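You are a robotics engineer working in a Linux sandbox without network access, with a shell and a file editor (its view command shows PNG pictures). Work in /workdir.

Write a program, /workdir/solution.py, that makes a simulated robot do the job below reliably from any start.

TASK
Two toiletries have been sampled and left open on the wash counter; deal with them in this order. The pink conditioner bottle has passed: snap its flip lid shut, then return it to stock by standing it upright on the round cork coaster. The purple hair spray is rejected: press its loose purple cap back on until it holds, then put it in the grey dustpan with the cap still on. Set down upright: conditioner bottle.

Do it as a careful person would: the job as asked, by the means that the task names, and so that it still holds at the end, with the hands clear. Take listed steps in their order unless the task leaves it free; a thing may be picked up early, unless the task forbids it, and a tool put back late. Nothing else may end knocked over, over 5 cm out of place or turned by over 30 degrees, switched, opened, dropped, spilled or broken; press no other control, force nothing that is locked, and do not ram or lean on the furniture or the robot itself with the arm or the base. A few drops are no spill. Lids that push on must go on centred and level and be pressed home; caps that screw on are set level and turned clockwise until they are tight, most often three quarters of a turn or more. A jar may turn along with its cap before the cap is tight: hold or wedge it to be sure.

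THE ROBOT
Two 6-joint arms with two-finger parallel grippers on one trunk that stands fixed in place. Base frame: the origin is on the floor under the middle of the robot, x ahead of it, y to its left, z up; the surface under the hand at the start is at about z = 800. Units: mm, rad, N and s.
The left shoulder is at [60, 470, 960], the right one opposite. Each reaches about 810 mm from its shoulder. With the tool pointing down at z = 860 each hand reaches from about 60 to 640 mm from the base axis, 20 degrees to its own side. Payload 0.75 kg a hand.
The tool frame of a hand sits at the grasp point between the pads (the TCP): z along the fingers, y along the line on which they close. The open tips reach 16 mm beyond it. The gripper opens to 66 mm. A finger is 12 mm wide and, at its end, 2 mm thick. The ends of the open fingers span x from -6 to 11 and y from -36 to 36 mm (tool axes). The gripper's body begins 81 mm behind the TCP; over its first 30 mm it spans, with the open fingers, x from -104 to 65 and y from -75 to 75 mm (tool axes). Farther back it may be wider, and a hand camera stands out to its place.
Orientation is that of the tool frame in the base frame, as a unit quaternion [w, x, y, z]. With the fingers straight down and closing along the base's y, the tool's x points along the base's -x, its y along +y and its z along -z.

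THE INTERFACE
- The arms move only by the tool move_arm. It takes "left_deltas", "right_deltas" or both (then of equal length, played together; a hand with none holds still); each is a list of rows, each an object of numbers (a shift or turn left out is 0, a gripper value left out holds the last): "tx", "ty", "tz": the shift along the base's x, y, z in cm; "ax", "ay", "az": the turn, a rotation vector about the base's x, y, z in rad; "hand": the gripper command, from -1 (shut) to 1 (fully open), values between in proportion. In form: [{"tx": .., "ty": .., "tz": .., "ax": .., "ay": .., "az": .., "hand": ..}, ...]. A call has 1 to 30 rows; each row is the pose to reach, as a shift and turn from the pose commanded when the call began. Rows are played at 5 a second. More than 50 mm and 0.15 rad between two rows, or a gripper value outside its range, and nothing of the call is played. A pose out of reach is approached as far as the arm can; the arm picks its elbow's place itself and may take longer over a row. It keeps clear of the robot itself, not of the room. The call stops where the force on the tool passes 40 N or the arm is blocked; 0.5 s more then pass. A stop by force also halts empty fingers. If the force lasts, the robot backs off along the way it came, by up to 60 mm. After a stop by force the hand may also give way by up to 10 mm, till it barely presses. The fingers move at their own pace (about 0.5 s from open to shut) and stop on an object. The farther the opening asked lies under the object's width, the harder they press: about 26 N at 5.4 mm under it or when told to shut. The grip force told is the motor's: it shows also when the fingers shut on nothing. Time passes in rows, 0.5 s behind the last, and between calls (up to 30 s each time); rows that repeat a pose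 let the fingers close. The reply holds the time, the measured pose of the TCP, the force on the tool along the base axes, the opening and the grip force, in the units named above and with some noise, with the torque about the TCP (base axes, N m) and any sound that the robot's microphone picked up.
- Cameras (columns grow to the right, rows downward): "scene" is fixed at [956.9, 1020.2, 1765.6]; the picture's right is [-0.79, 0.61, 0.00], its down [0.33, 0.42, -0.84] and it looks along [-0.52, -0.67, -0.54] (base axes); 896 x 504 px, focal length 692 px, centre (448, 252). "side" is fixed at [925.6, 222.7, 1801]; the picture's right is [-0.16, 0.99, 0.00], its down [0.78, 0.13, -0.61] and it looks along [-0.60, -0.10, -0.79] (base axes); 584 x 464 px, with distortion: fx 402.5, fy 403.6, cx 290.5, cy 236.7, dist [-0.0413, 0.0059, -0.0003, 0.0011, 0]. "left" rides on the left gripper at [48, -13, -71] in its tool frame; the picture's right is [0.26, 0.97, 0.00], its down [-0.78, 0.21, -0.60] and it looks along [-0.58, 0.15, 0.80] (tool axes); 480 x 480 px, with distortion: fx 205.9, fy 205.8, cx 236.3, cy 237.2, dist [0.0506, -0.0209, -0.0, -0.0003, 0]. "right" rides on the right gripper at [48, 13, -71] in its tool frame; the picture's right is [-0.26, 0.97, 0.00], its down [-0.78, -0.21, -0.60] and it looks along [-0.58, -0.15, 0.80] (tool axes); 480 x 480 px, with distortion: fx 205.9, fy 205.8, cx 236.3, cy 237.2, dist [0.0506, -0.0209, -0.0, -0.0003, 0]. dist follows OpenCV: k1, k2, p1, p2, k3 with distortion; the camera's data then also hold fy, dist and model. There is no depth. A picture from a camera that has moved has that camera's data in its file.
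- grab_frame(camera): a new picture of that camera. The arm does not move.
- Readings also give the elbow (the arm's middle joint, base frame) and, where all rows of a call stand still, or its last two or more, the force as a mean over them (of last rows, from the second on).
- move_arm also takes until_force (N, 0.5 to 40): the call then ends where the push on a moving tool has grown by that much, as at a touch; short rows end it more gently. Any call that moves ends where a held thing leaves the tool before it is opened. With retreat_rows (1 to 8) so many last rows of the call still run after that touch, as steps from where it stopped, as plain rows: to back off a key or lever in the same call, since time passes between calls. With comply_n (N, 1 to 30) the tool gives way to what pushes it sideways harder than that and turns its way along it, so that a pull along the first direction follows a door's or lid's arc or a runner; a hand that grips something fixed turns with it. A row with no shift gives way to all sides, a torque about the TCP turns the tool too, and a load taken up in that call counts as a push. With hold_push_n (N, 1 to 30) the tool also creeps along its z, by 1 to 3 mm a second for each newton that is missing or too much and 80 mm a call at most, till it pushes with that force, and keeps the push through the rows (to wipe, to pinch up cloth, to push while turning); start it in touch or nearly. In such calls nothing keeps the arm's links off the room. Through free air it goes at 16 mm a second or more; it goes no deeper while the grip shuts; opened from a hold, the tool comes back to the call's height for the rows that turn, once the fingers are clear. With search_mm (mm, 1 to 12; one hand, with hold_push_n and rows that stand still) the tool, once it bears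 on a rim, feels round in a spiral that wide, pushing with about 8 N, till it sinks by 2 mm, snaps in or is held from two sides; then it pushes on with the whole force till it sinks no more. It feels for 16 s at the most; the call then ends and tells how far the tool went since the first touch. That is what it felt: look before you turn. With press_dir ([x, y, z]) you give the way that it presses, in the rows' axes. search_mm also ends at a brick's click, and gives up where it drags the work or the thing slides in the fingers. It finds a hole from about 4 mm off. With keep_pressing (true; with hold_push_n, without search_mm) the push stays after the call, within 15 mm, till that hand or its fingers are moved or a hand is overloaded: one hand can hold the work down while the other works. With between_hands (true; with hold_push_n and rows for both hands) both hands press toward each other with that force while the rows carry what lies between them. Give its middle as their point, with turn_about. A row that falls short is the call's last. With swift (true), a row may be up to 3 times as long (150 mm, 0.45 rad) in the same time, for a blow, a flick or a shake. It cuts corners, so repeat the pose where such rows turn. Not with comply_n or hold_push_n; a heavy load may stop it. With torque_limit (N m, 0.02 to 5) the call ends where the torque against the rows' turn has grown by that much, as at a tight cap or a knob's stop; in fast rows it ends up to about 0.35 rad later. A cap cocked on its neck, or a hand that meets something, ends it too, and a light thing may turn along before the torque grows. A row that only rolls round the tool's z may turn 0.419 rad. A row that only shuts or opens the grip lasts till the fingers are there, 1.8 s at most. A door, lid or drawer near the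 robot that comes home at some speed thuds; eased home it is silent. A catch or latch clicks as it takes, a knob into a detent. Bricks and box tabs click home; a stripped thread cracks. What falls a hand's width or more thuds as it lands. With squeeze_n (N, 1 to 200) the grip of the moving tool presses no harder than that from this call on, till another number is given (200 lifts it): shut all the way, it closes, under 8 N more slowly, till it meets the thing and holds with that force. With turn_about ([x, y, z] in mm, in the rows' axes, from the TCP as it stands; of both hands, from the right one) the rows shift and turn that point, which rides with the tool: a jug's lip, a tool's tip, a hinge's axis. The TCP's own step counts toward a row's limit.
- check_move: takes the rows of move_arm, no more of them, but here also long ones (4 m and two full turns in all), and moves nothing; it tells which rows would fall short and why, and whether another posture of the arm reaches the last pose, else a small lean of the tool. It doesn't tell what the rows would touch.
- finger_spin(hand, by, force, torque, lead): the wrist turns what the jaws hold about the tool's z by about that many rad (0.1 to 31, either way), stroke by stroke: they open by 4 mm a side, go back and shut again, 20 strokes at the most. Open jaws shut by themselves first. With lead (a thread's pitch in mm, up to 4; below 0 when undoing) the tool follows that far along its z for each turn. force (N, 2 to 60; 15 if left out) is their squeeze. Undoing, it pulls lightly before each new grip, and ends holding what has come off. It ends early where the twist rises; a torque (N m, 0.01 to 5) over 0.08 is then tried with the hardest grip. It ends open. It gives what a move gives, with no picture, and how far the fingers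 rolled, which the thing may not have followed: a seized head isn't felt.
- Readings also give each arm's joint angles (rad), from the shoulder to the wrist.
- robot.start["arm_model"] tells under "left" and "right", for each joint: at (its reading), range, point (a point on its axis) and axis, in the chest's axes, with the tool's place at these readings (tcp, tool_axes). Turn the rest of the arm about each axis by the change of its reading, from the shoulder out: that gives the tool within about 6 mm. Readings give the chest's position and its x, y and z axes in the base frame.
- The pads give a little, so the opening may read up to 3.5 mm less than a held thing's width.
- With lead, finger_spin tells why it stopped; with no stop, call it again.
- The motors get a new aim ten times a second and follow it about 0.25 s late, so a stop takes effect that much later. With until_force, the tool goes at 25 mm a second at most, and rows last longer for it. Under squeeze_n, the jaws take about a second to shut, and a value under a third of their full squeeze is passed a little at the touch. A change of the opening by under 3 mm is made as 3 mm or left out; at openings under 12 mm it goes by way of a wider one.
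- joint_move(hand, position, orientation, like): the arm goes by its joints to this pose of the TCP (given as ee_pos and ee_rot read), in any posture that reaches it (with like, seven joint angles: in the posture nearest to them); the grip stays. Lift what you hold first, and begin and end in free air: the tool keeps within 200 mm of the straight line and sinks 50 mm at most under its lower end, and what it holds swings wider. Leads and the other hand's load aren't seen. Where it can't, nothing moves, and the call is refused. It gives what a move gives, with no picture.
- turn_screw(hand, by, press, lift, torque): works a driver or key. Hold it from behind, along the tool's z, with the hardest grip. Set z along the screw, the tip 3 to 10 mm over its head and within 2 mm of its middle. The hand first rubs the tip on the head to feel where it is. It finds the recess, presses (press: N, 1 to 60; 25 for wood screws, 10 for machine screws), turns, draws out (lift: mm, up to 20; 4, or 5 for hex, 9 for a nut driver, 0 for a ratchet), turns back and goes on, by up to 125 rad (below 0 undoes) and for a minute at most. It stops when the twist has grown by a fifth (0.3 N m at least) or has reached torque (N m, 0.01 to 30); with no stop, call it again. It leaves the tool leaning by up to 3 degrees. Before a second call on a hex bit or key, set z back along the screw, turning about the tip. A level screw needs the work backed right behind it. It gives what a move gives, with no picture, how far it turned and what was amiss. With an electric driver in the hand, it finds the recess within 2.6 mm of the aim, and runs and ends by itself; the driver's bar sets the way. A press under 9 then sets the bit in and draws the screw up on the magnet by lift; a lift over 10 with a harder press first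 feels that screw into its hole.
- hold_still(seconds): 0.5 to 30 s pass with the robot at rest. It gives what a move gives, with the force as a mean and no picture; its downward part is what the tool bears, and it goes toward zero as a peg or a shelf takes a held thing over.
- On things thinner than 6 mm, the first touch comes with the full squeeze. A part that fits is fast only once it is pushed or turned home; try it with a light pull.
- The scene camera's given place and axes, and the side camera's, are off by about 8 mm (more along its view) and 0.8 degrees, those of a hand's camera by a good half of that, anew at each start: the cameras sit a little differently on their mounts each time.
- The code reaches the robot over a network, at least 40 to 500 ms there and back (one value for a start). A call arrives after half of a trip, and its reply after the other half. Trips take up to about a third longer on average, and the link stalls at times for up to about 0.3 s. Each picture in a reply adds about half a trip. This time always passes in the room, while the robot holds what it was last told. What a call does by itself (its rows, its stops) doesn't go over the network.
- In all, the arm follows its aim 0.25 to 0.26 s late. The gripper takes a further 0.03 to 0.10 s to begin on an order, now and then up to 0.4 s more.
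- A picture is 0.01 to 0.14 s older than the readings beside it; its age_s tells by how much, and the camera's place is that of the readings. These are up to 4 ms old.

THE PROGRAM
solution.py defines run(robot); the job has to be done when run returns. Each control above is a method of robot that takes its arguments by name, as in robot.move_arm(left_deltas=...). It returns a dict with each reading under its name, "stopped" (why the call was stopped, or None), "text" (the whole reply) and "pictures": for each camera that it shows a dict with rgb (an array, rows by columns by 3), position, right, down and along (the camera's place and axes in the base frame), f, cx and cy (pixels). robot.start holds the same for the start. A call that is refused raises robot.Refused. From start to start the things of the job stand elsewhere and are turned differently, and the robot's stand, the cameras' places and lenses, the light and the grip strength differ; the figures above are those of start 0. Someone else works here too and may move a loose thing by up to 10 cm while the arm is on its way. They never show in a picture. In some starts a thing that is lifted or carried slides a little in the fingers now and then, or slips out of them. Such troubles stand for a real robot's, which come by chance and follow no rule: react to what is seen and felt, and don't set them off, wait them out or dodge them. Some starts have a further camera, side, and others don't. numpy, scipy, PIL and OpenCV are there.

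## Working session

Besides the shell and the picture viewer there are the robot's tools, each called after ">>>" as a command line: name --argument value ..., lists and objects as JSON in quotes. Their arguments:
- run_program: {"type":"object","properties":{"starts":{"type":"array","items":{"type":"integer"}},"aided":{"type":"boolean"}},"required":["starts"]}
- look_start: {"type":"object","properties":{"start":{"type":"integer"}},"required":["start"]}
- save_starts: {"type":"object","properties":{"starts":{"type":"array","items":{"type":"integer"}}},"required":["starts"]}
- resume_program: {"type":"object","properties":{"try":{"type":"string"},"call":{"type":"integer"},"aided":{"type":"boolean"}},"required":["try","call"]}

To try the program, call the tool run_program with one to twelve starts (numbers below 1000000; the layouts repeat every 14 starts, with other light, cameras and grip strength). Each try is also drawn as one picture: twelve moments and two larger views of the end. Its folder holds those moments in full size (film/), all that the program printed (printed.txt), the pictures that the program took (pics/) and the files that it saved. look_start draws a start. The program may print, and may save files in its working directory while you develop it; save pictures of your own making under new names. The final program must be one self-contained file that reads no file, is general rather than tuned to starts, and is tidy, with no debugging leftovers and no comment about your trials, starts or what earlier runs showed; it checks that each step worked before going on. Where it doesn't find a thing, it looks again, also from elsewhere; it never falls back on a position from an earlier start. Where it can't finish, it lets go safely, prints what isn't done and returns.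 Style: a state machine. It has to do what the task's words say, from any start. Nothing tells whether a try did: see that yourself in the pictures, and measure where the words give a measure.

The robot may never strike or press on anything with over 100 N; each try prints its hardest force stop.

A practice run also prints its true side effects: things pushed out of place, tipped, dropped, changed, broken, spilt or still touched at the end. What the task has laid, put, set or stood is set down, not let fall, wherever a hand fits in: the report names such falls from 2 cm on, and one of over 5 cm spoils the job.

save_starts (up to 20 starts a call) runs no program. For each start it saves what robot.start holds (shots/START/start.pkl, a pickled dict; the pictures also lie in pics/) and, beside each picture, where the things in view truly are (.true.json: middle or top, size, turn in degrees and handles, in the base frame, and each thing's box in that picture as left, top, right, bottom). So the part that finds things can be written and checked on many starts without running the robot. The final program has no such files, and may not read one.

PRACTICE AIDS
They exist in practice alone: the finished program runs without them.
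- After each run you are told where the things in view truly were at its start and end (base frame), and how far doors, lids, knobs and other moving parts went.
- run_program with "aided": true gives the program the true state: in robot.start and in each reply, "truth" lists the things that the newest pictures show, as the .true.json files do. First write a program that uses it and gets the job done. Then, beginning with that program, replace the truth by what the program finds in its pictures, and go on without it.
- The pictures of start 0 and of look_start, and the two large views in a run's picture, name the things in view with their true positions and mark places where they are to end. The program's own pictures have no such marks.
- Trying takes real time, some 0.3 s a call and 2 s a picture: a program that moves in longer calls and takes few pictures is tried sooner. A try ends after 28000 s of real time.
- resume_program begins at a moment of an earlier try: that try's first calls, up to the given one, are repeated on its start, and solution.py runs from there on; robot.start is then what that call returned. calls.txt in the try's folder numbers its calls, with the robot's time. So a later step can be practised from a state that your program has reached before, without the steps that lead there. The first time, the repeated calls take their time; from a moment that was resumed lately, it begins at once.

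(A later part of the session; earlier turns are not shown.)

View /workdir/runs/026_start4315/seen0.jpg

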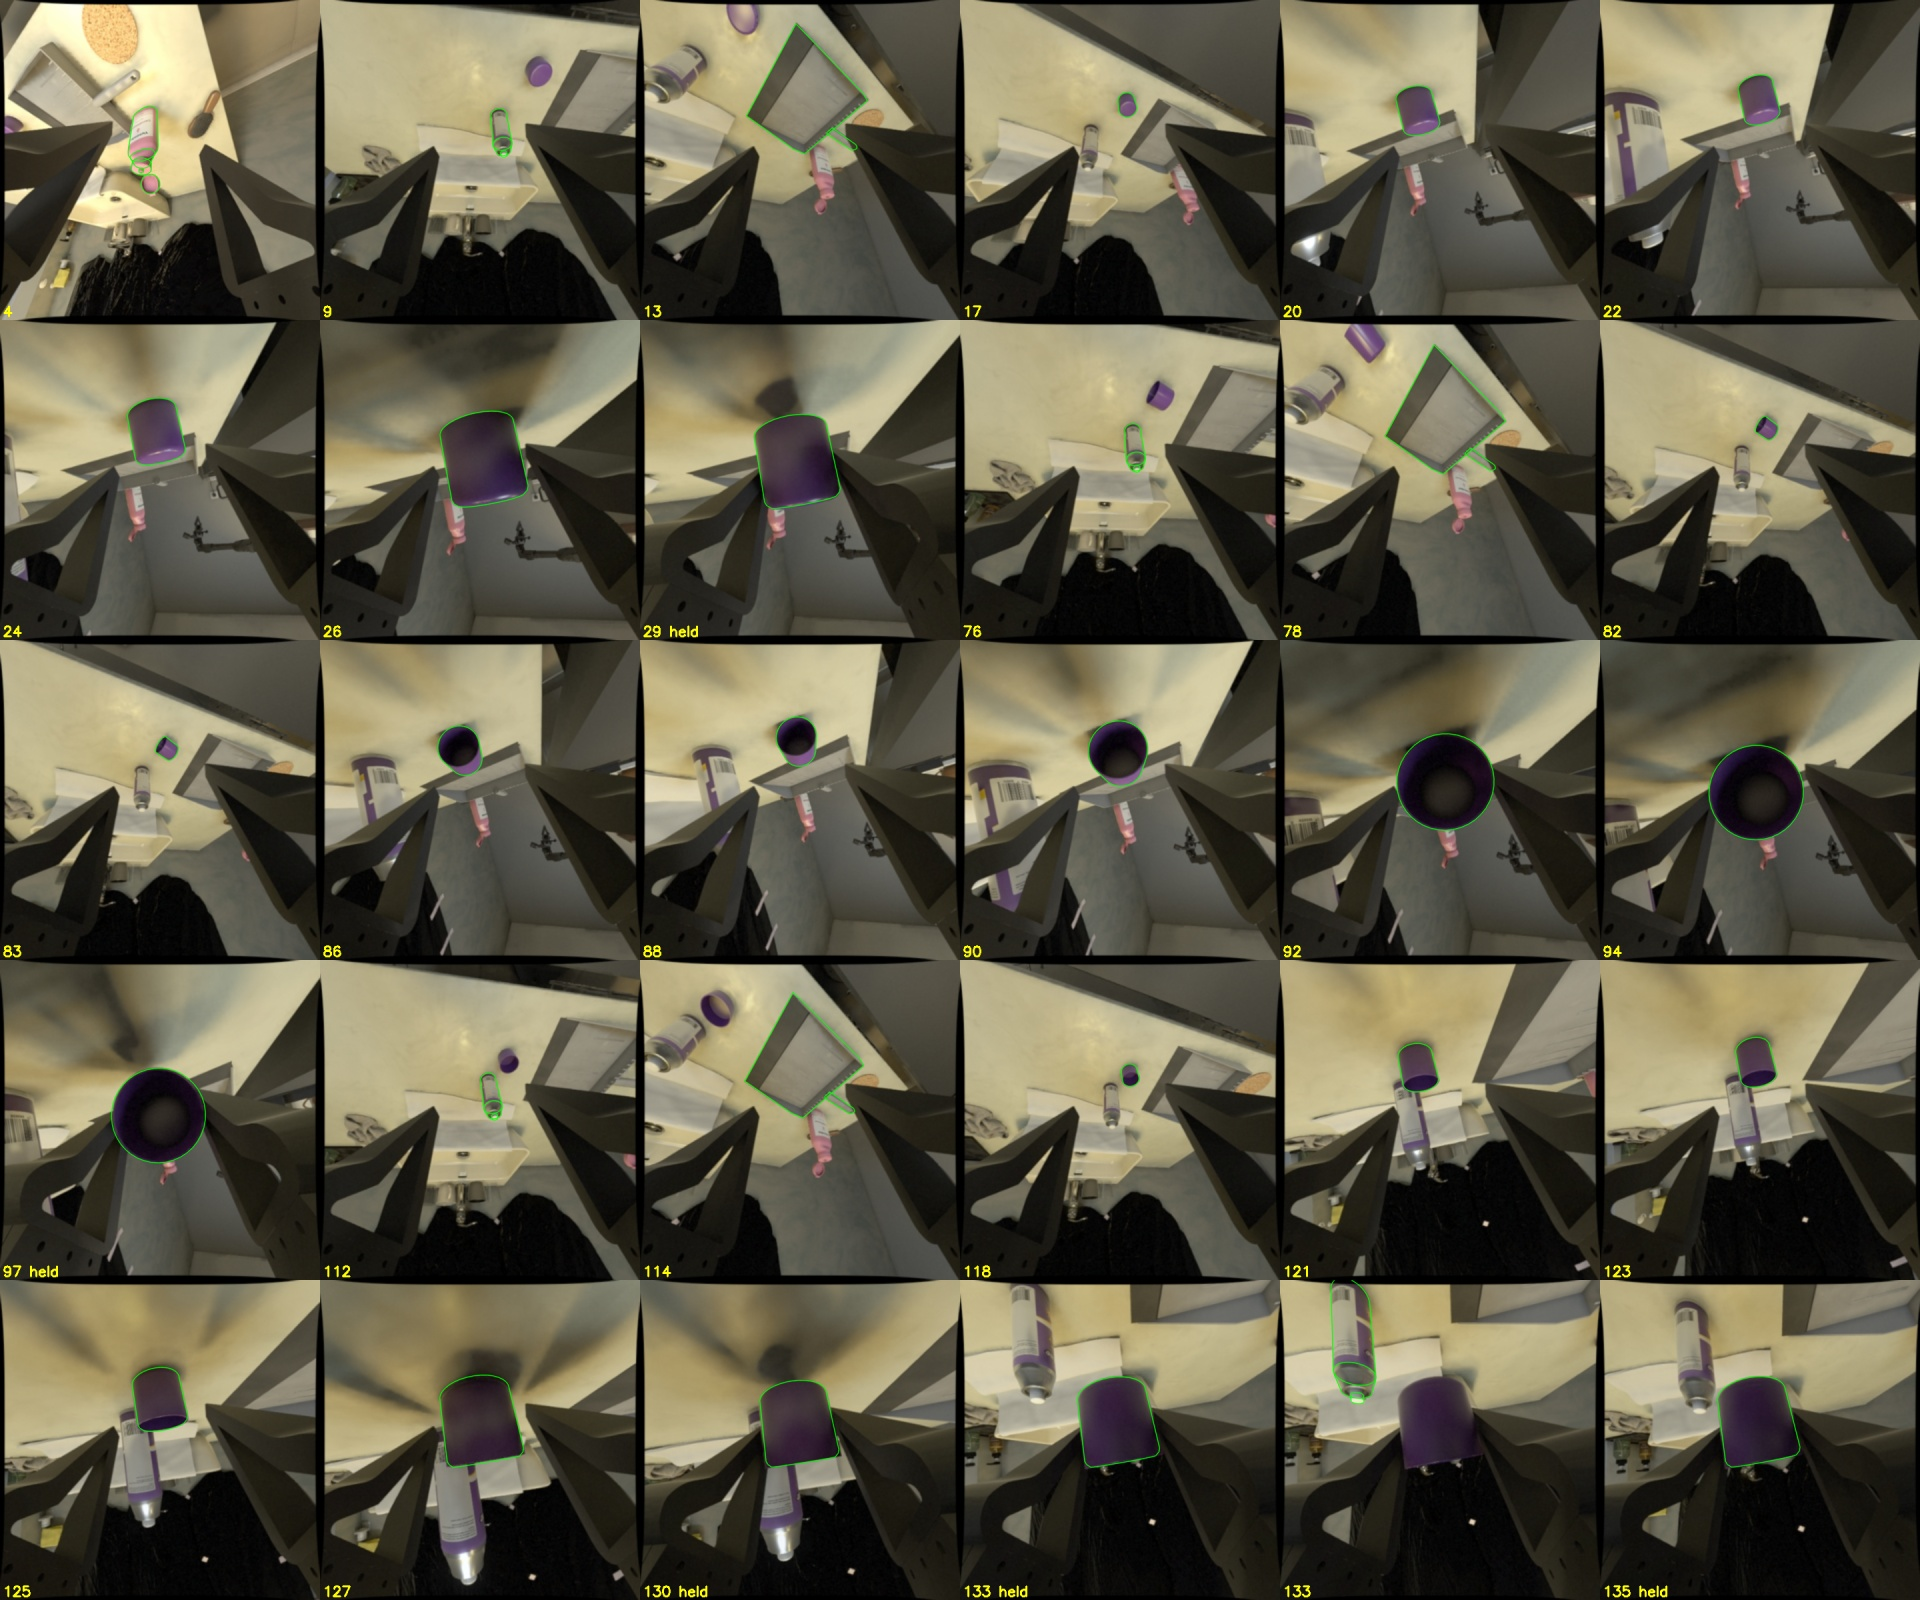

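```bash
cd /workdir/dev; wc -l p?_*.py; cat build.sh; cat p1_vision.py
```

```text
   483 p1_old.py
   543 p1_v019.py
   571 p1_v022.py
   601 p1_vision.py
   244 p2_motion.py
   244 p2_v019.py
   244 p2_v022.py
   556 p3_job.py
   513 p3_v019.py
   522 p3_v022.py
    96 p4_debug.py
    29 p5_belief.py
    21 p6_drop.py
    50 p7_lay.py
  4717 total
#!/bin/bash
cd /workdir
if [ "$1" = final ]; then cat dev/p1_vision.py dev/p2_motion.py dev/p3_job.py > solution.py; else cat dev/p1_vision.py dev/p2_motion.py dev/p3_job.py dev/p4_debug.py > solution.py; fi
python3 -c "import ast,sys; ast.parse(open('solution.py').read()); import solution" && wc -l solution.py; rm -rf __pycache__
python3 dev/lint.py
"""Shut the conditioner and stand it on the coaster; cap the hair spray and put it in the dustpan.

Things are found by their colours and then measured by fitting their outlines to the pictures.
Lengths are in mm and angles in rad, in the robot's base frame.
"""
from collections import Counter
from dataclasses import dataclass, replace

import cv2
import numpy as np
from scipy.spatial.transform import Rotation

COUNTER = 800.0
WORK_AREA = ((200, 720), (-620, 520))
UP = np.array([0.0, 0.0, 1.0])
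DEG = np.pi / 180


# ---------------------------------------------------------------- geometry

def unit(v):
    return np.asarray(v, float) / np.linalg.norm(v)


def heading(yaw):
    return np.array([np.cos(yaw), np.sin(yaw), 0.0])


def bearing(v):
    return np.arctan2(v[1], v[0])


def apart(a, b):
    """Distance between two points, seen from above."""
    return np.hypot(a[0] - b[0], a[1] - b[1])


def turn(vector):
    return cv2.Rodrigues(np.asarray(vector, float))[0]


def rotvec(matrix):
    return Rotation.from_matrix(matrix).as_rotvec()


def angle_between(a, b):
    return np.linalg.norm(rotvec(a @ b.T))


def righting(axis):
    """The rotation vector that stands an axis upright."""
    across = np.cross(axis, UP)
    return across * np.arccos(np.clip(axis[2], -1, 1)) / max(np.linalg.norm(across), 1e-9)


def tool(yaw, pitch):
    """Orientation of a hand that points along yaw, raised by pitch from straight down."""
    return Rotation.from_euler("ZY", [yaw, np.pi - pitch]).as_matrix()


def ramp(x, low, high):
    return np.clip((x - low) / (high - low), 0, 1)


def grid(*axes):
    return np.stack(np.meshgrid(*axes, indexing="ij"), -1).reshape(-1, len(axes)).astype(float)


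AROUND = np.r_[grid([-11, 11], [-11, 11], [-11, 11]), 22 * np.eye(3), -22 * np.eye(3)]


# ---------------------------------------------------------------- shapes
# A shape is a list of convex parts, each an array of points, standing on z = 0.

def rings(*levels):
    """Convex part through the rings (z, radius) or (z, half depth, half width, squareness)."""
    angle = np.linspace(0, 2 * np.pi, 40, endpoint=False)
    circle = np.c_[np.cos(angle), np.sin(angle)]
    points = []
    for z, *size in levels:
        depth, width, power = size if len(size) == 3 else (size[0], size[0], 2)
        ring = np.sign(circle) * np.abs(circle) ** (2 / power) * [depth, width]
        points.append(np.c_[ring, np.full(len(ring), z)])
    return np.concatenate(points)


def finger(opening, side, whole=False):
    """One finger in the tool frame: its tapering end, or all of it."""
    points = [grid([-1.9, 7.8], [0, 2], [16.5]), grid([-16.8, 16.4], [4, 19.5], [-25])]
    if whole:
        points.append(grid([-20, 24], [2, 45], [-55]))
    return (np.concatenate(points) + [0, opening / 2, 0]) * [1, side, 1]


@dataclass(frozen=True, eq=False)
class Kind:
    """What a thing looks like. Each probe is (weight, colour, points that should show it)."""
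    name: str
    parts: list
    colour: str
    probes: list
    radius: float
    height: float
    round: bool = True
    layered: bool = False
    least_fit: float = 0.58


HINGE = np.array([21.0, 0.0, 196.0])
FLIP_LID = rings((194.3, 20.4), (203.4, 20.4), (204.8, 19.2)) - HINGE
LID_MIDDLE = 3.6
CAP_SEAT = 122.5

BOTTLE = Kind(
    "conditioner bottle",
    [rings((0, 19.7, 34.6, 2.5), (6, 22.2, 38, 2.5), (137, 22.2, 38, 2.5), (147, 20.7, 36.8, 2.5),
           (157, 17.4, 30.4, 2.4)),
     rings((157, 17.4, 30.4, 2.4), (168, 19.6, 21.7, 2.2), (180, 16.8)),
     rings((179.3, 20.4), (194.9, 20.4)),
     rings((194, 4.5), (200.2, 4.5))],
    "pink",
    [(0.8, "pink", grid([12], [-11, 0, 11], [135, 150, 165, 178, 190])),
     (0.2, "pink", grid([20], [-11, 0, 11], [6])),
     (-0.5, "pink", grid([0], [-50, 50], [20, 70, 120, 150, 175])),
     (-0.3, "pink", grid([50], [-12, 12], [-4]))],
    radius=38, height=205, round=False, least_fit=0.5)

CAP = Kind(
    "purple cap",
    [rings((0, 22.8), (39, 23), (41.1, 22.2), (43, 20))],
    "purple",
    [(1.0, "purple", np.r_[grid([18], [-13, 0, 13], [7, 21, 35]), grid([-12, 5], [-11, 11], [43])]),
     (-0.4, "purple", grid([0], [-33, 33], [10, 35])),
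     (-0.7, "solid", np.r_[grid([36], [-12, 12], [-4]), grid([-32], [-12, 12], [51])])],
    radius=24, height=43)

UPTURNED_CAP = replace(CAP, parts=[CAP.height * UP - CAP.parts[0]])

LYING_CAP = Kind(
    CAP.name,
    [CAP.parts[0][:, ::-1] * [-1, 1, 1] + [21.5, 0, 23.5]],  # open toward its x
    "purple",
    [(1.0, "purple", grid([-10, 10], [-12, 0, 12], [12, 35])),
     (-0.5, "purple", np.r_[grid([0], [-40, 40], [10, 35]), grid([42], [-12, 12], [-4]), grid([-40], [-12, 12], [55])])],
    radius=32, height=47, round=False)

CAPS = (CAP, LYING_CAP, UPTURNED_CAP)

CAN_BODY = rings((3, 22.6), (119, 22.6))
CAN_FRONT = grid([16], [-14, 0, 14], [10, 30, 50, 70, 90, 110])
CAN_PROBES = [(0.35, "solid", CAN_FRONT),
              (-1.0, "pink", CAN_FRONT),
              (0.35, "purplish", grid([19], [-12, 0, 12], [114])),
              (0.2, "purplish", grid([19], [-12, 0, 12], [8])),
              (-0.45, "solid", grid([0], [-33, 33], [25, 55, 85, 115])),
              (-0.15, "purple", grid([36], [-12, 12], [-4]))]

CAN = Kind(
    "hair spray",
    [CAN_BODY, rings((119, 22.6), (122, 22.2), (131, 19.4), (138.5, 16.1), (142, 16.1)),
     rings((146, 6.8), (154, 6.8))],
    None,
    CAN_PROBES + [(0.2, "solid", grid([14], [-9, 0, 9], [130, 138])),
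                  (-0.6, "purple", grid([-4, 6], [-7, 7], [140, 152]))],
    radius=24, height=154, layered=True)

CAPPED_CAN = Kind(
    "hair spray",
    [np.r_[CAN_BODY, CAP.parts[0] + CAP_SEAT * UP]],
    None,
    CAN_PROBES + [(0.5, "purple", grid([18], [-12, 0, 12], [132, 145, 158])),
                  (-0.3, "purple", grid([-32], [-12, 12], [174]))],
    radius=24, height=166)

COASTER = Kind(
    "coaster",
    [rings((0, 50), (6, 50))],
    "cork",
    [(1.0, "cork", rings((6, 41))[::2]), (-1.0, "cork", rings((3, 61))[::2])],
    radius=50, height=6, least_fit=0.45)

PAN_LIP, PAN_BACK, PAN_END, PAN_HALF_WIDTH = -133.5, 78.5, 208.5, 120.5
PAN_SHADOW = 15.0
DUSTPAN = Kind(
    "dustpan",
    [np.r_[grid([PAN_LIP, PAN_BACK + PAN_SHADOW], [-PAN_HALF_WIDTH, PAN_HALF_WIDTH], [0, 1.5]),
           grid([30, PAN_BACK], [-120, 120], [50.7])],
     np.r_[grid([PAN_BACK], [-10.5, 10.5], [41.5, 51]), grid([196], [-10.5, 10.5], [49, 58.5]),
           grid([PAN_END], [-4, 4], [54.5])]],
    "solid",
    [(0.6, "grey", grid([-70, -35, 0, 30], [-80, -40, 0, 40, 80], [5])),
     (0.4, "dark", grid([-122, -103], [-100, -50, 0, 50, 100], [3])),
     (0.2, "solid", grid([120, 140, 160, 180], [0], [50])),
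     (-0.4, "solid", np.r_[grid([-152], [-100, -50, 0, 50, 100], [0]), grid([-115], [-140, 140], [0])])],
    radius=120, height=64, round=False, least_fit=0.42)


@dataclass
class Thing:
    """A thing as last seen: the middle of its foot, its yaw and the angle of its flip lid.

    lean is the turn of the picture that makes it stand upright; fit and colour tell, from 0 to 1,
    how well its outline and its colours were matched. A latched lid is known to be shut.
    """
    kind: Kind
    foot: np.ndarray
    yaw: float = 0.0
    lid: float = 0.0
    lean: np.ndarray = None
    fit: float = 0.0
    colour: float = 0.0
    latched: bool = False

    @property
    def sure(self):
        return self.fit > self.kind.least_fit and self.colour > 0.35

    def point(self, local):
        return self.foot + np.asarray(local, float) @ turn(self.yaw * UP).T

    def local(self, point):
        return (point - self.foot) @ turn(self.yaw * UP)

    def lid_point(self, along, out, angle):
        """A point so far along the flip lid from its hinge and so far out of it, at a lid angle."""
        return self.point(HINGE + turn([0, angle, 0]) @ [-along, 0, out])

    def local_parts(self):
        lid = [FLIP_LID @ turn([0, self.lid, 0]).T + HINGE] if self.kind is BOTTLE else []
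        return self.kind.parts + lid


# ---------------------------------------------------------------- pictures

GREY_SLOPE = 0.27  # white and grey things lose so much red as they gain blue, which leaves them no tint


def lookup(image, pixels):
    """Values of an image at any array of pixel positions; zero outside it."""
    flat = pixels.reshape(len(pixels), -1, 2).astype(np.float32)
    blocks = [cv2.remap(image, flat[i:i + 30000], None, cv2.INTER_LINEAR) for i in range(0, len(flat), 30000)]
    return np.concatenate(blocks).reshape(pixels.shape[:-1] + image.shape[2:])


class View:
    """A picture freed of distortion, with maps of the colours that matter.

    For a hand's camera, arm supplies the true place of the camera on the hand and the lean by
    which the hand differs from its readings.
    """

    def __init__(self, picture, arm=None):
        self.focal = np.array([picture["f"], picture.get("fy", picture["f"])])
        self.centre = np.array([picture["cx"], picture["cy"]])
        self.axes = np.array([picture["right"], picture["down"], picture["along"]], float)
        self.origin = np.array(picture["position"], float)
        rgb = np.asarray(picture["rgb"])[..., :3].astype(np.float32)
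        free = np.ones(rgb.shape[:2], np.float32)
        if picture.get("dist") is not None:
            lens = np.r_[np.c_[np.diag(self.focal), self.centre], [[0, 0, 1]]]
            rgb, free = (cv2.undistort(a, lens, np.array(picture["dist"], float)) for a in (rgb, free))
        self.rgb = cv2.GaussianBlur(rgb, (0, 0), 0.7)
        self.free = (free > 0.99).astype(np.float32)
        self.on_hand, self.pivot, self.lean = arm is not None, self.origin, np.zeros(2)
        if arm:
            self.pivot, self.lean = arm.pos, arm.lean
            self.origin = self.origin + arm.read_rot @ arm.mount
        self.colours = self.classify()

    def project(self, points):
        seen = (points - self.origin) @ self.axes.T
        return seen[..., :2] / np.maximum(seen[..., 2:], 8.0) * self.focal + self.centre

    def tilted(self, points, lean):
        """Where points appear to lie for a hand that leans by so much more than it reads."""
        return self.pivot + (points - self.pivot) @ turn([lean[0], lean[1], 0])

    def parts(self, thing):
        lean = self.lean if thing.lean is None else thing.lean
        return [self.tilted(thing.point(part), lean) for part in thing.local_parts()]

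    def silhouette(self, parts):
        mask = np.zeros_like(self.free)
        for part in parts:
            cv2.fillConvexPoly(mask, cv2.convexHull(np.int32(self.project(part).round())), 1)
        return mask

    def hide(self, parts):
        """Take no notice of what lies behind these parts."""
        self.free = self.free * (1 - self.silhouette(parts))
        self.colours = {name: value * self.free for name, value in self.colours.items()}

    def tones(self):
        """Tint, blue and lightness as logarithms, against the bare counter so that the light cancels.

        The counter's colour is taken where it is not overexposed, and is continued where it is.
        """
        red, green, blue = np.moveaxis(np.log(self.rgb + 4), 2, 0)
        tint, blue, light = red - green + GREY_SLOPE * (blue - green), blue - green, green
        burnt = ramp(self.rgb, 244, 253)
        pixels = self.project(grid(np.arange(240, 620, 8), np.arange(-500, 400, 8), [COUNTER]))
        pixels = pixels[(lookup(self.free, pixels) > 0.99) & (np.abs(lookup(tint, pixels)) < 0.22)]
        if len(pixels) < 200:
            pixels = grid(np.arange(0, light.shape[1], 8), np.arange(0, light.shape[0], 8))
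        spoilt = lookup(burnt, pixels).max(1) > 0
        brightest = pixels[np.lexsort([-lookup(light, pixels), spoilt])[:max(np.sum(~spoilt) // 4, 40)]]
        tint = tint - np.median(lookup(tint, brightest))
        blue = blue - np.percentile(lookup(blue, brightest), max(50 - 60 * spoilt.mean(), 22))

        lost = burnt[..., 1] * np.maximum(blue, 0)
        tint, blue, light = tint - (1 + GREY_SLOPE) * lost, blue - lost, light + lost
        tint -= burnt[..., 0] * np.minimum(tint, 0)
        return tint, blue, light - np.percentile(lookup(light, pixels), 87)

    def classify(self):
        """Colour maps from 0 to 1. Overexposed red may be any redder than it shows."""
        tint, blue, light = self.tones()
        violet = (1 + GREY_SLOPE) * blue - tint
        plain, burnt = ramp(tint, 0.12, 0.06), ramp(self.rgb[..., 0], 240, 250)
        pink = (ramp(tint + 0.1 * burnt, 0.2, 0.35) * ramp(violet - 0.22 * light - 0.3 * burnt, 0.41, 0.29)
                * ramp(blue, -0.1, 0.05))
        maps = {
            "pink": pink,
            "purple": ramp(tint, 0.07, 0.2) * ramp(violet, -0.06, 0.06) * (1 - pink),
            "cork": ramp(tint + 0.1 * burnt, 0.06, 0.12) * ramp(blue, -0.06, -0.15) * ramp(light, -1.0, -0.75),
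            "grey": plain * ramp(light, -0.9, -0.7) * ramp(light, -0.1, -0.25) * ramp(blue, 0.0, 0.08),
            "dark": plain * ramp(light, -0.6, -0.85) * ramp(light, -1.9, -1.6),
            "solid": 1 - plain * ramp(light, -0.4, -0.17),
        }
        maps["purplish"] = cv2.dilate(ramp(tint, 0.05, 0.13) * ramp(violet, -0.05, 0.05), np.ones((3, 3)))
        return {name: (value * self.free).astype(np.float32) for name, value in maps.items()}


class Outline:
    """Points along the visible outline of a shape, with the picture's edges across them."""

    def __init__(self, view, parts, layered=False):
        pixels = view.project(np.concatenate(parts)).astype(np.float32)
        starts = np.cumsum([0] + [len(part) for part in parts])
        hulls = [i + cv2.convexHull(pixels[i:j], returnPoints=False)[:, 0] for i, j in zip(starts, starts[1:])]
        a, b = np.concatenate(hulls), np.concatenate([np.roll(hull, -1) for hull in hulls])
        step = pixels[b] - pixels[a]
        length = np.linalg.norm(step, axis=1) + 1e-6
        normal = step[:, ::-1] * [1, -1] / length[:, None]
        length = np.minimum(length, 600)
        ends = np.cumsum(length)
        marks = np.arange(0, ends[-1], 2.0)
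        edge = np.minimum(np.searchsorted(ends, marks), len(ends) - 1)
        share = ((ends[edge] - marks) / length[edge])[:, None]
        at = pixels[b[edge]] - share * step[edge]

        firsts = np.cumsum([0] + [len(hull) for hull in hulls[:-1]])
        beyond = (at + 0.7 * normal[edge]) @ normal.T - (pixels[a] * normal).sum(1)
        clear = np.maximum.reduceat(beyond, firsts, axis=1) > 0
        if layered:
            clear[:, 0] = True
        keep = clear.all(1)
        for offset in (3, -3):
            keep &= lookup(view.free, at + offset * normal[edge]) > 0.99
        keep = np.flatnonzero(keep)
        keep = keep[::1 + len(keep) // 240]
        self.view, self.at, self.share = view, at[keep], share[keep]
        self.a, self.b, self.normal = a[edge[keep]], b[edge[keep]], normal[edge[keep]]

    def blend(self, values):
        """Values given at the shape's points, carried over to the points of the outline."""
        return values[self.a] * self.share + values[self.b] * (1 - self.share)

    def offsets(self, parts):
        """How far outward, in pixels, the outline's points lie when the shape has moved."""
        return ((self.blend(self.view.project(np.concatenate(parts))) - self.at) * self.normal).sum(1)

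    def edges(self, reach, cue):
        """Place and strength of the edges within reach; cue marks what the inside looks like."""
        steps = np.arange(-reach - 3, reach + 4)
        pixels = self.at[:, None] + steps[:, None] * self.normal[:, None]
        along = 1.5 * self.normal[:, None, ::-1] * [1, -1]
        rgb = sum(lookup(self.view.rgb, pixels + k * along) for k in (-1, 0, 1)) / 3
        change = np.linalg.norm(rgb[:, 2:] - rgb[:, :-2], axis=2)
        before, here, after = change[:, 1:-3], change[:, 2:-2], change[:, 3:-1]
        contrast = here / (rgb[:, 3:-3].mean(2) + 25)
        strength = contrast ** 2 / (contrast ** 2 + 0.12 ** 2) * ((here > before) & (here >= after))
        free = lookup(self.view.free, pixels)
        strength *= free[:, :-6] * free[:, 6:]
        if cue is not None:
            inside = lookup(cue, pixels)
            strength *= np.clip(0.2 + 1.5 * (inside[:, :-6] - inside[:, 6:]), 0.1, 1)
        peak = 0.5 * (before - after) / np.minimum(before - 2 * here + after, -1e-6)
        return steps[3:-3] + np.clip(peak, -0.5, 0.5), strength


def fit_outline(view, shape, guess, spread, reach, cue, usable, layered=False):
    """Adjust the parameters of shape(), known to within spread, until its outline lies on edges.

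    Only the outline between usable points of the shape counts. Returns the parameters and the
    share of that outline which found an edge.
    """
    guess, spread = np.array(guess, float), np.array(spread, float)
    free = np.flatnonzero(spread)
    x = guess.copy()
    for blurs in ((reach / 3, reach / 4, reach / 6), (reach / 6, 3, 2.5), (2, 1.5, 1.2), (1.2, 1, 1)):
        outline = Outline(view, shape(x), layered)
        if len(outline.at) < 16:
            return x, 0.0
        where, strength = outline.edges(int(3 * blurs[0] + 3), cue)
        use = usable(outline)
        nudges = np.diag(spread / 100)[free]
        slope = np.column_stack([100 * outline.offsets(shape(x + nudge)) for nudge in nudges])
        strain, move = (x - guess)[free] / spread[free], np.zeros(len(free))
        for blur in np.maximum(np.repeat(blurs, 3), 1):
            miss = where - (slope @ move)[:, None]
            pull = strength * np.exp(-0.5 * (miss / blur) ** 2)
            found = use * pull.sum(1) / (pull.sum(1) + 0.15)
            weighted = slope.T * found * 0.3 / blur ** 2
            miss = (pull * miss).sum(1) / (pull.sum(1) + 1e-9)
            move += np.linalg.solve(weighted @ slope + np.eye(len(free)), weighted @ miss - strain - move)
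        x[free] += move * spread[free]
    return x, found.sum() / max(use.sum(), 16)


def find_mount(view, arm):
    """How far a hand's camera sits from where it is taken to be, judged by the fingertips."""
    fingers = [finger(arm.opening, side) for side in (1, -1)]
    dark = np.clip(1 - view.rgb.mean(2) / 100, 0, 1)

    def shape(shift):
        return [arm.pos + (part + arm.mount - shift) @ arm.read_rot.T for part in fingers]

    def near_tips(outline):
        return outline.blend(np.concatenate(fingers))[:, 2] > -15

    fits = [fit_outline(view, shape, guess, [4, 4, 4], 24, dark, near_tips)
            for guess in grid([-4, 0, 4], [-4, 0, 4], [0])]
    return max(fits, key=lambda fit: fit[1])


def colour_score(view, kind, feet, yaws, lean, close=False):
    """How well the colours agree with a thing at each of these places, as far as it is in view.

    In a close view the fingers and their shadows surround the thing, so only its own colours count.
    """
    if kind is not DUSTPAN:
        yaws = np.arctan2(view.origin[1] - feet[:, 1], view.origin[0] - feet[:, 0])
    cos, sin = np.cos(yaws)[:, None], np.sin(yaws)[:, None]
    score, shown = np.zeros(len(feet)), np.zeros(len(feet))
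    for weight, colour, points in kind.probes:
        if close and weight < 0:
            continue
        x, y, z = points.T
        spots = feet[:, None] + np.dstack([x * cos - y * sin, x * sin + y * cos, z + 0 * cos])
        pixels = view.project(view.tilted(spots, lean))
        score += weight * lookup(view.colours[colour], pixels).mean(1)
        shown += max(weight, 0) * lookup(view.free, pixels).mean(1)
    return score, shown


def pink_covered(view, bottle):
    """The share of the pink at and around a bottle's silhouette that lies inside it."""
    inside = view.silhouette(view.parts(bottle))
    size = 1 + 2 * int(0.6 * np.sqrt(inside.sum()))
    around = cv2.blur(inside, (size, size)) > 1e-5
    pink = view.colours["pink"]
    return (pink * cv2.dilate(inside, np.ones((5, 5)))).sum() / (pink[around].sum() + 1)


def pink_head(view, bottle):
    """The share of a bottle's neck and lid that is pink, if they look big enough to judge by."""
    head = view.silhouette(view.parts(bottle)[1:]) * view.free
    return (view.colours["pink"] * head).sum() / max(head.sum(), 4000)


def measure(view, thing, slack=10.0, yaw_slack=8 * DEG, tilt_slack=2 * DEG, held=False):
    """The thing with its outline fitted to the view, starting from where it is thought to be.

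    A standing thing shows how the hand leans; a held one has a lean of its own. Between the
    fingers, shade and gloss take the colour from a thing's edges, so there any edge counts.
    """
    kind = thing.kind
    distance = np.linalg.norm(thing.foot + 0.7 * kind.height * UP - view.origin)
    tilt_slack *= view.on_hand and max(kind.height, kind.radius) > distance / 5
    cue = None if apart(thing.foot, view.pivot) < 20 and distance < 110 else view.colours.get(kind.colour)

    def placed(x):
        return replace(thing, foot=x[:3], lean=x[3:5], yaw=x[5], lid=x[6])

    def off_label(outline):
        height = outline.blend(np.concatenate(thing.local_parts()))[:, 2]
        return (height < 14) | (height > 112) | (kind is not BOTTLE)

    guess = [*thing.foot, *(thing.lean if held else view.lean), thing.yaw, thing.lid]
    spread = [slack, slack, min(slack, 7) * view.on_hand, tilt_slack, tilt_slack,
              yaw_slack * (not kind.round), 0.8 * slack * DEG * (kind is BOTTLE and not thing.latched)]
    reach = np.clip(1.5 * slack * view.focal[0] / distance, 9, 36)
    x, fit = fit_outline(view, lambda x: view.parts(placed(x)), guess, spread, reach, cue, off_label, kind.layered)
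    score, shown = colour_score(view, kind, x[None, :3], x[5:6], x[3:5], close=distance < 160)
    colour = score[0] / max(shown[0], 0.3 if distance < 160 else 0.7)
    if kind is BOTTLE:
        colour = max(colour, pink_head(view, placed(x))) * pink_covered(view, placed(x))
    return replace(placed(x), fit=fit, colour=colour)


def best(matches):
    return max((m for m in matches if m and m.sure), key=lambda m: m.fit ** 2 * m.colour, default=None)


def with_lid_found(view, bottle):
    """The bottle with the hinge side and lid angle that best explain the pink around its top."""
    gain = (view.colours["pink"] - 0.4 * view.free) * (1 - view.silhouette(view.parts(bottle)[:-1]))
    options = [replace(bottle, yaw=bottle.yaw + spin, lid=lid)
               for spin, lid in grid([0, np.pi], np.arange(0, 151, 6) * DEG)]
    gains = np.array([(gain * view.silhouette(view.parts(option)[-1:])).sum() for option in options])
    return options[np.argmax(gains)]


def ends_agree(view, cap):
    """Whether the end of a cap that faces the camera is dark inside just if it is the open one."""
    points, = view.parts(cap)
    rim, top = points[:40], points[-40:]
    brightness = view.rgb.mean(2)
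    wall = brightness[view.silhouette([points]) > 0]
    for end, other in ((rim, top), (top, rim)):
        middle = end.mean(0)
        if wall.size and unit(middle - other.mean(0)) @ unit(view.origin - middle) > 0.3:
            inside = lookup(brightness, view.project(middle + (end - middle) * [[[0.3]], [[0.7]]]))
            return (np.percentile(inside, 25) < 0.3 * np.percentile(wall, 85)) == (end is rim)
    return True


def colour_peaks(view, kind, places, spacing):
    """The few places (x, y, z, yaw), some way apart, at which the colours agree best with a thing."""
    if len(places) == 0:
        return
    score, shown = colour_score(view, kind, places[:, :3], places[:, 3], view.lean)
    scores = score / np.sqrt(np.maximum(shown, 0.3))
    least = max(0.2, 0.5 * scores.max())
    for _ in range(4):
        if scores.max() >= least:
            peak = places[np.argmax(scores)]
            scores[np.linalg.norm(places[:, :3] - peak[:3], axis=1) < spacing] = 0
            yield Thing(kind, peak[:3], peak[3])


def matches_at(view, guess):
    """Matches for a thing near a guess; a bottle may be turned any way and have its lid at any angle."""
    if guess.kind is BOTTLE:
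        bodies = [measure(view, Thing(BOTTLE, guess.foot, yaw), yaw_slack=20 * DEG)
                  for yaw in np.arange(0, 180, 45) * DEG]
        bodies = sorted(bodies, key=lambda body: -body.fit)[:2]
        return [measure(view, with_lid_found(view, body), yaw_slack=10 * DEG) for body in bodies]
    if guess.kind in CAPS:
        yaws = [0.0] if guess.kind.round else np.arange(0, 360, 30) * DEG
        caps = [measure(view, replace(guess, yaw=yaw), yaw_slack=15 * DEG) for yaw in yaws]
        return [cap for cap in caps if ends_agree(view, cap)]
    if guess.kind is DUSTPAN:
        return [measure(view, replace(guess, yaw=guess.yaw + spin), 15) for spin in (-5 * DEG, 0, 5 * DEG)]
    return [measure(view, guess)]


def search(view, kind, near=None, within=160):
    """The best match for a kind of thing standing on the counter, anywhere or near a point."""
    step = 12 if kind is DUSTPAN else 5
    yaws = np.arange(0, 360, 12) * DEG if kind is DUSTPAN else [0]
    places = grid(np.arange(*WORK_AREA[0], step), np.arange(*WORK_AREA[1], step), [COUNTER], yaws)
    if near is not None:
        places = places[apart(places.T, near) < within]
    match = best(match for peak in colour_peaks(view, kind, places, 25) for match in matches_at(view, peak))
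    return match and best([match, *matches_at(view, replace(match, foot=np.r_[match.foot[:2], COUNTER]))])


def remeasure_load(view, expected, ahead):
    """The best match for a held thing, which may have slid down in the fingers or toward their tips."""
    def starting_at(downs, outs, slack, tilt_slack):
        feet = [expected.foot - down * UP + out * ahead for down, out in grid(downs, outs)]
        return [measure(view, replace(expected, foot=foot), slack, 2 * DEG, tilt_slack, held=True) for foot in feet]

    seen = best(starting_at([0], [0], 3, 1.5 * DEG))
    slid = best(starting_at(np.arange(6, 37, 6), [0], 4, 2 * DEG))
    if seen is None or slid and slid.fit > seen.fit + 0.04:
        seen = best([seen, slid])
    if seen is None or seen.fit < 0.62:
        seen = best([seen, *starting_at(np.arange(0, 49, 8), [-10, 0, 10, 20], 7, 7 * DEG)])
    return seen


def remeasure(view, known, loosely):
    """The best match for a thing close to its known place; loosely, when the hand has come far."""
    def starting_at(feet, slack):
        yaw_slack, tilt_slack = (8 if known.lid > 22 * DEG else 2) * DEG, (2 if loosely else 1) * DEG
        matches = [measure(view, replace(known, foot=foot), slack, yaw_slack, tilt_slack) for foot in feet]
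        return [match for match in matches if abs(match.foot[2] - COUNTER) < 26]

    seen = best(starting_at([known.foot], 3.5) + starting_at([known.foot], 10))
    if loosely and (seen is None or seen.fit < 0.76):
        span = np.arange(-32, 33, 4)
        peaks = colour_peaks(view, known.kind, np.r_[known.foot, known.yaw] + grid(span, span, span, [0]), 12)
        seen = best([seen, *starting_at([*(known.foot + AROUND), *(peak.foot for peak in peaks)], 10)])
    if seen is None or seen.fit < 0.76:
        seen = best([seen, *starting_at((seen if seen and loosely else known).foot + AROUND / 3, 3.5)])
    if seen and known.kind is BOTTLE and not known.latched and seen.fit < 0.75:
        seen = best([seen, measure(view, with_lid_found(view, seen), 3.5, 2 * DEG, DEG)])
    return seen
```

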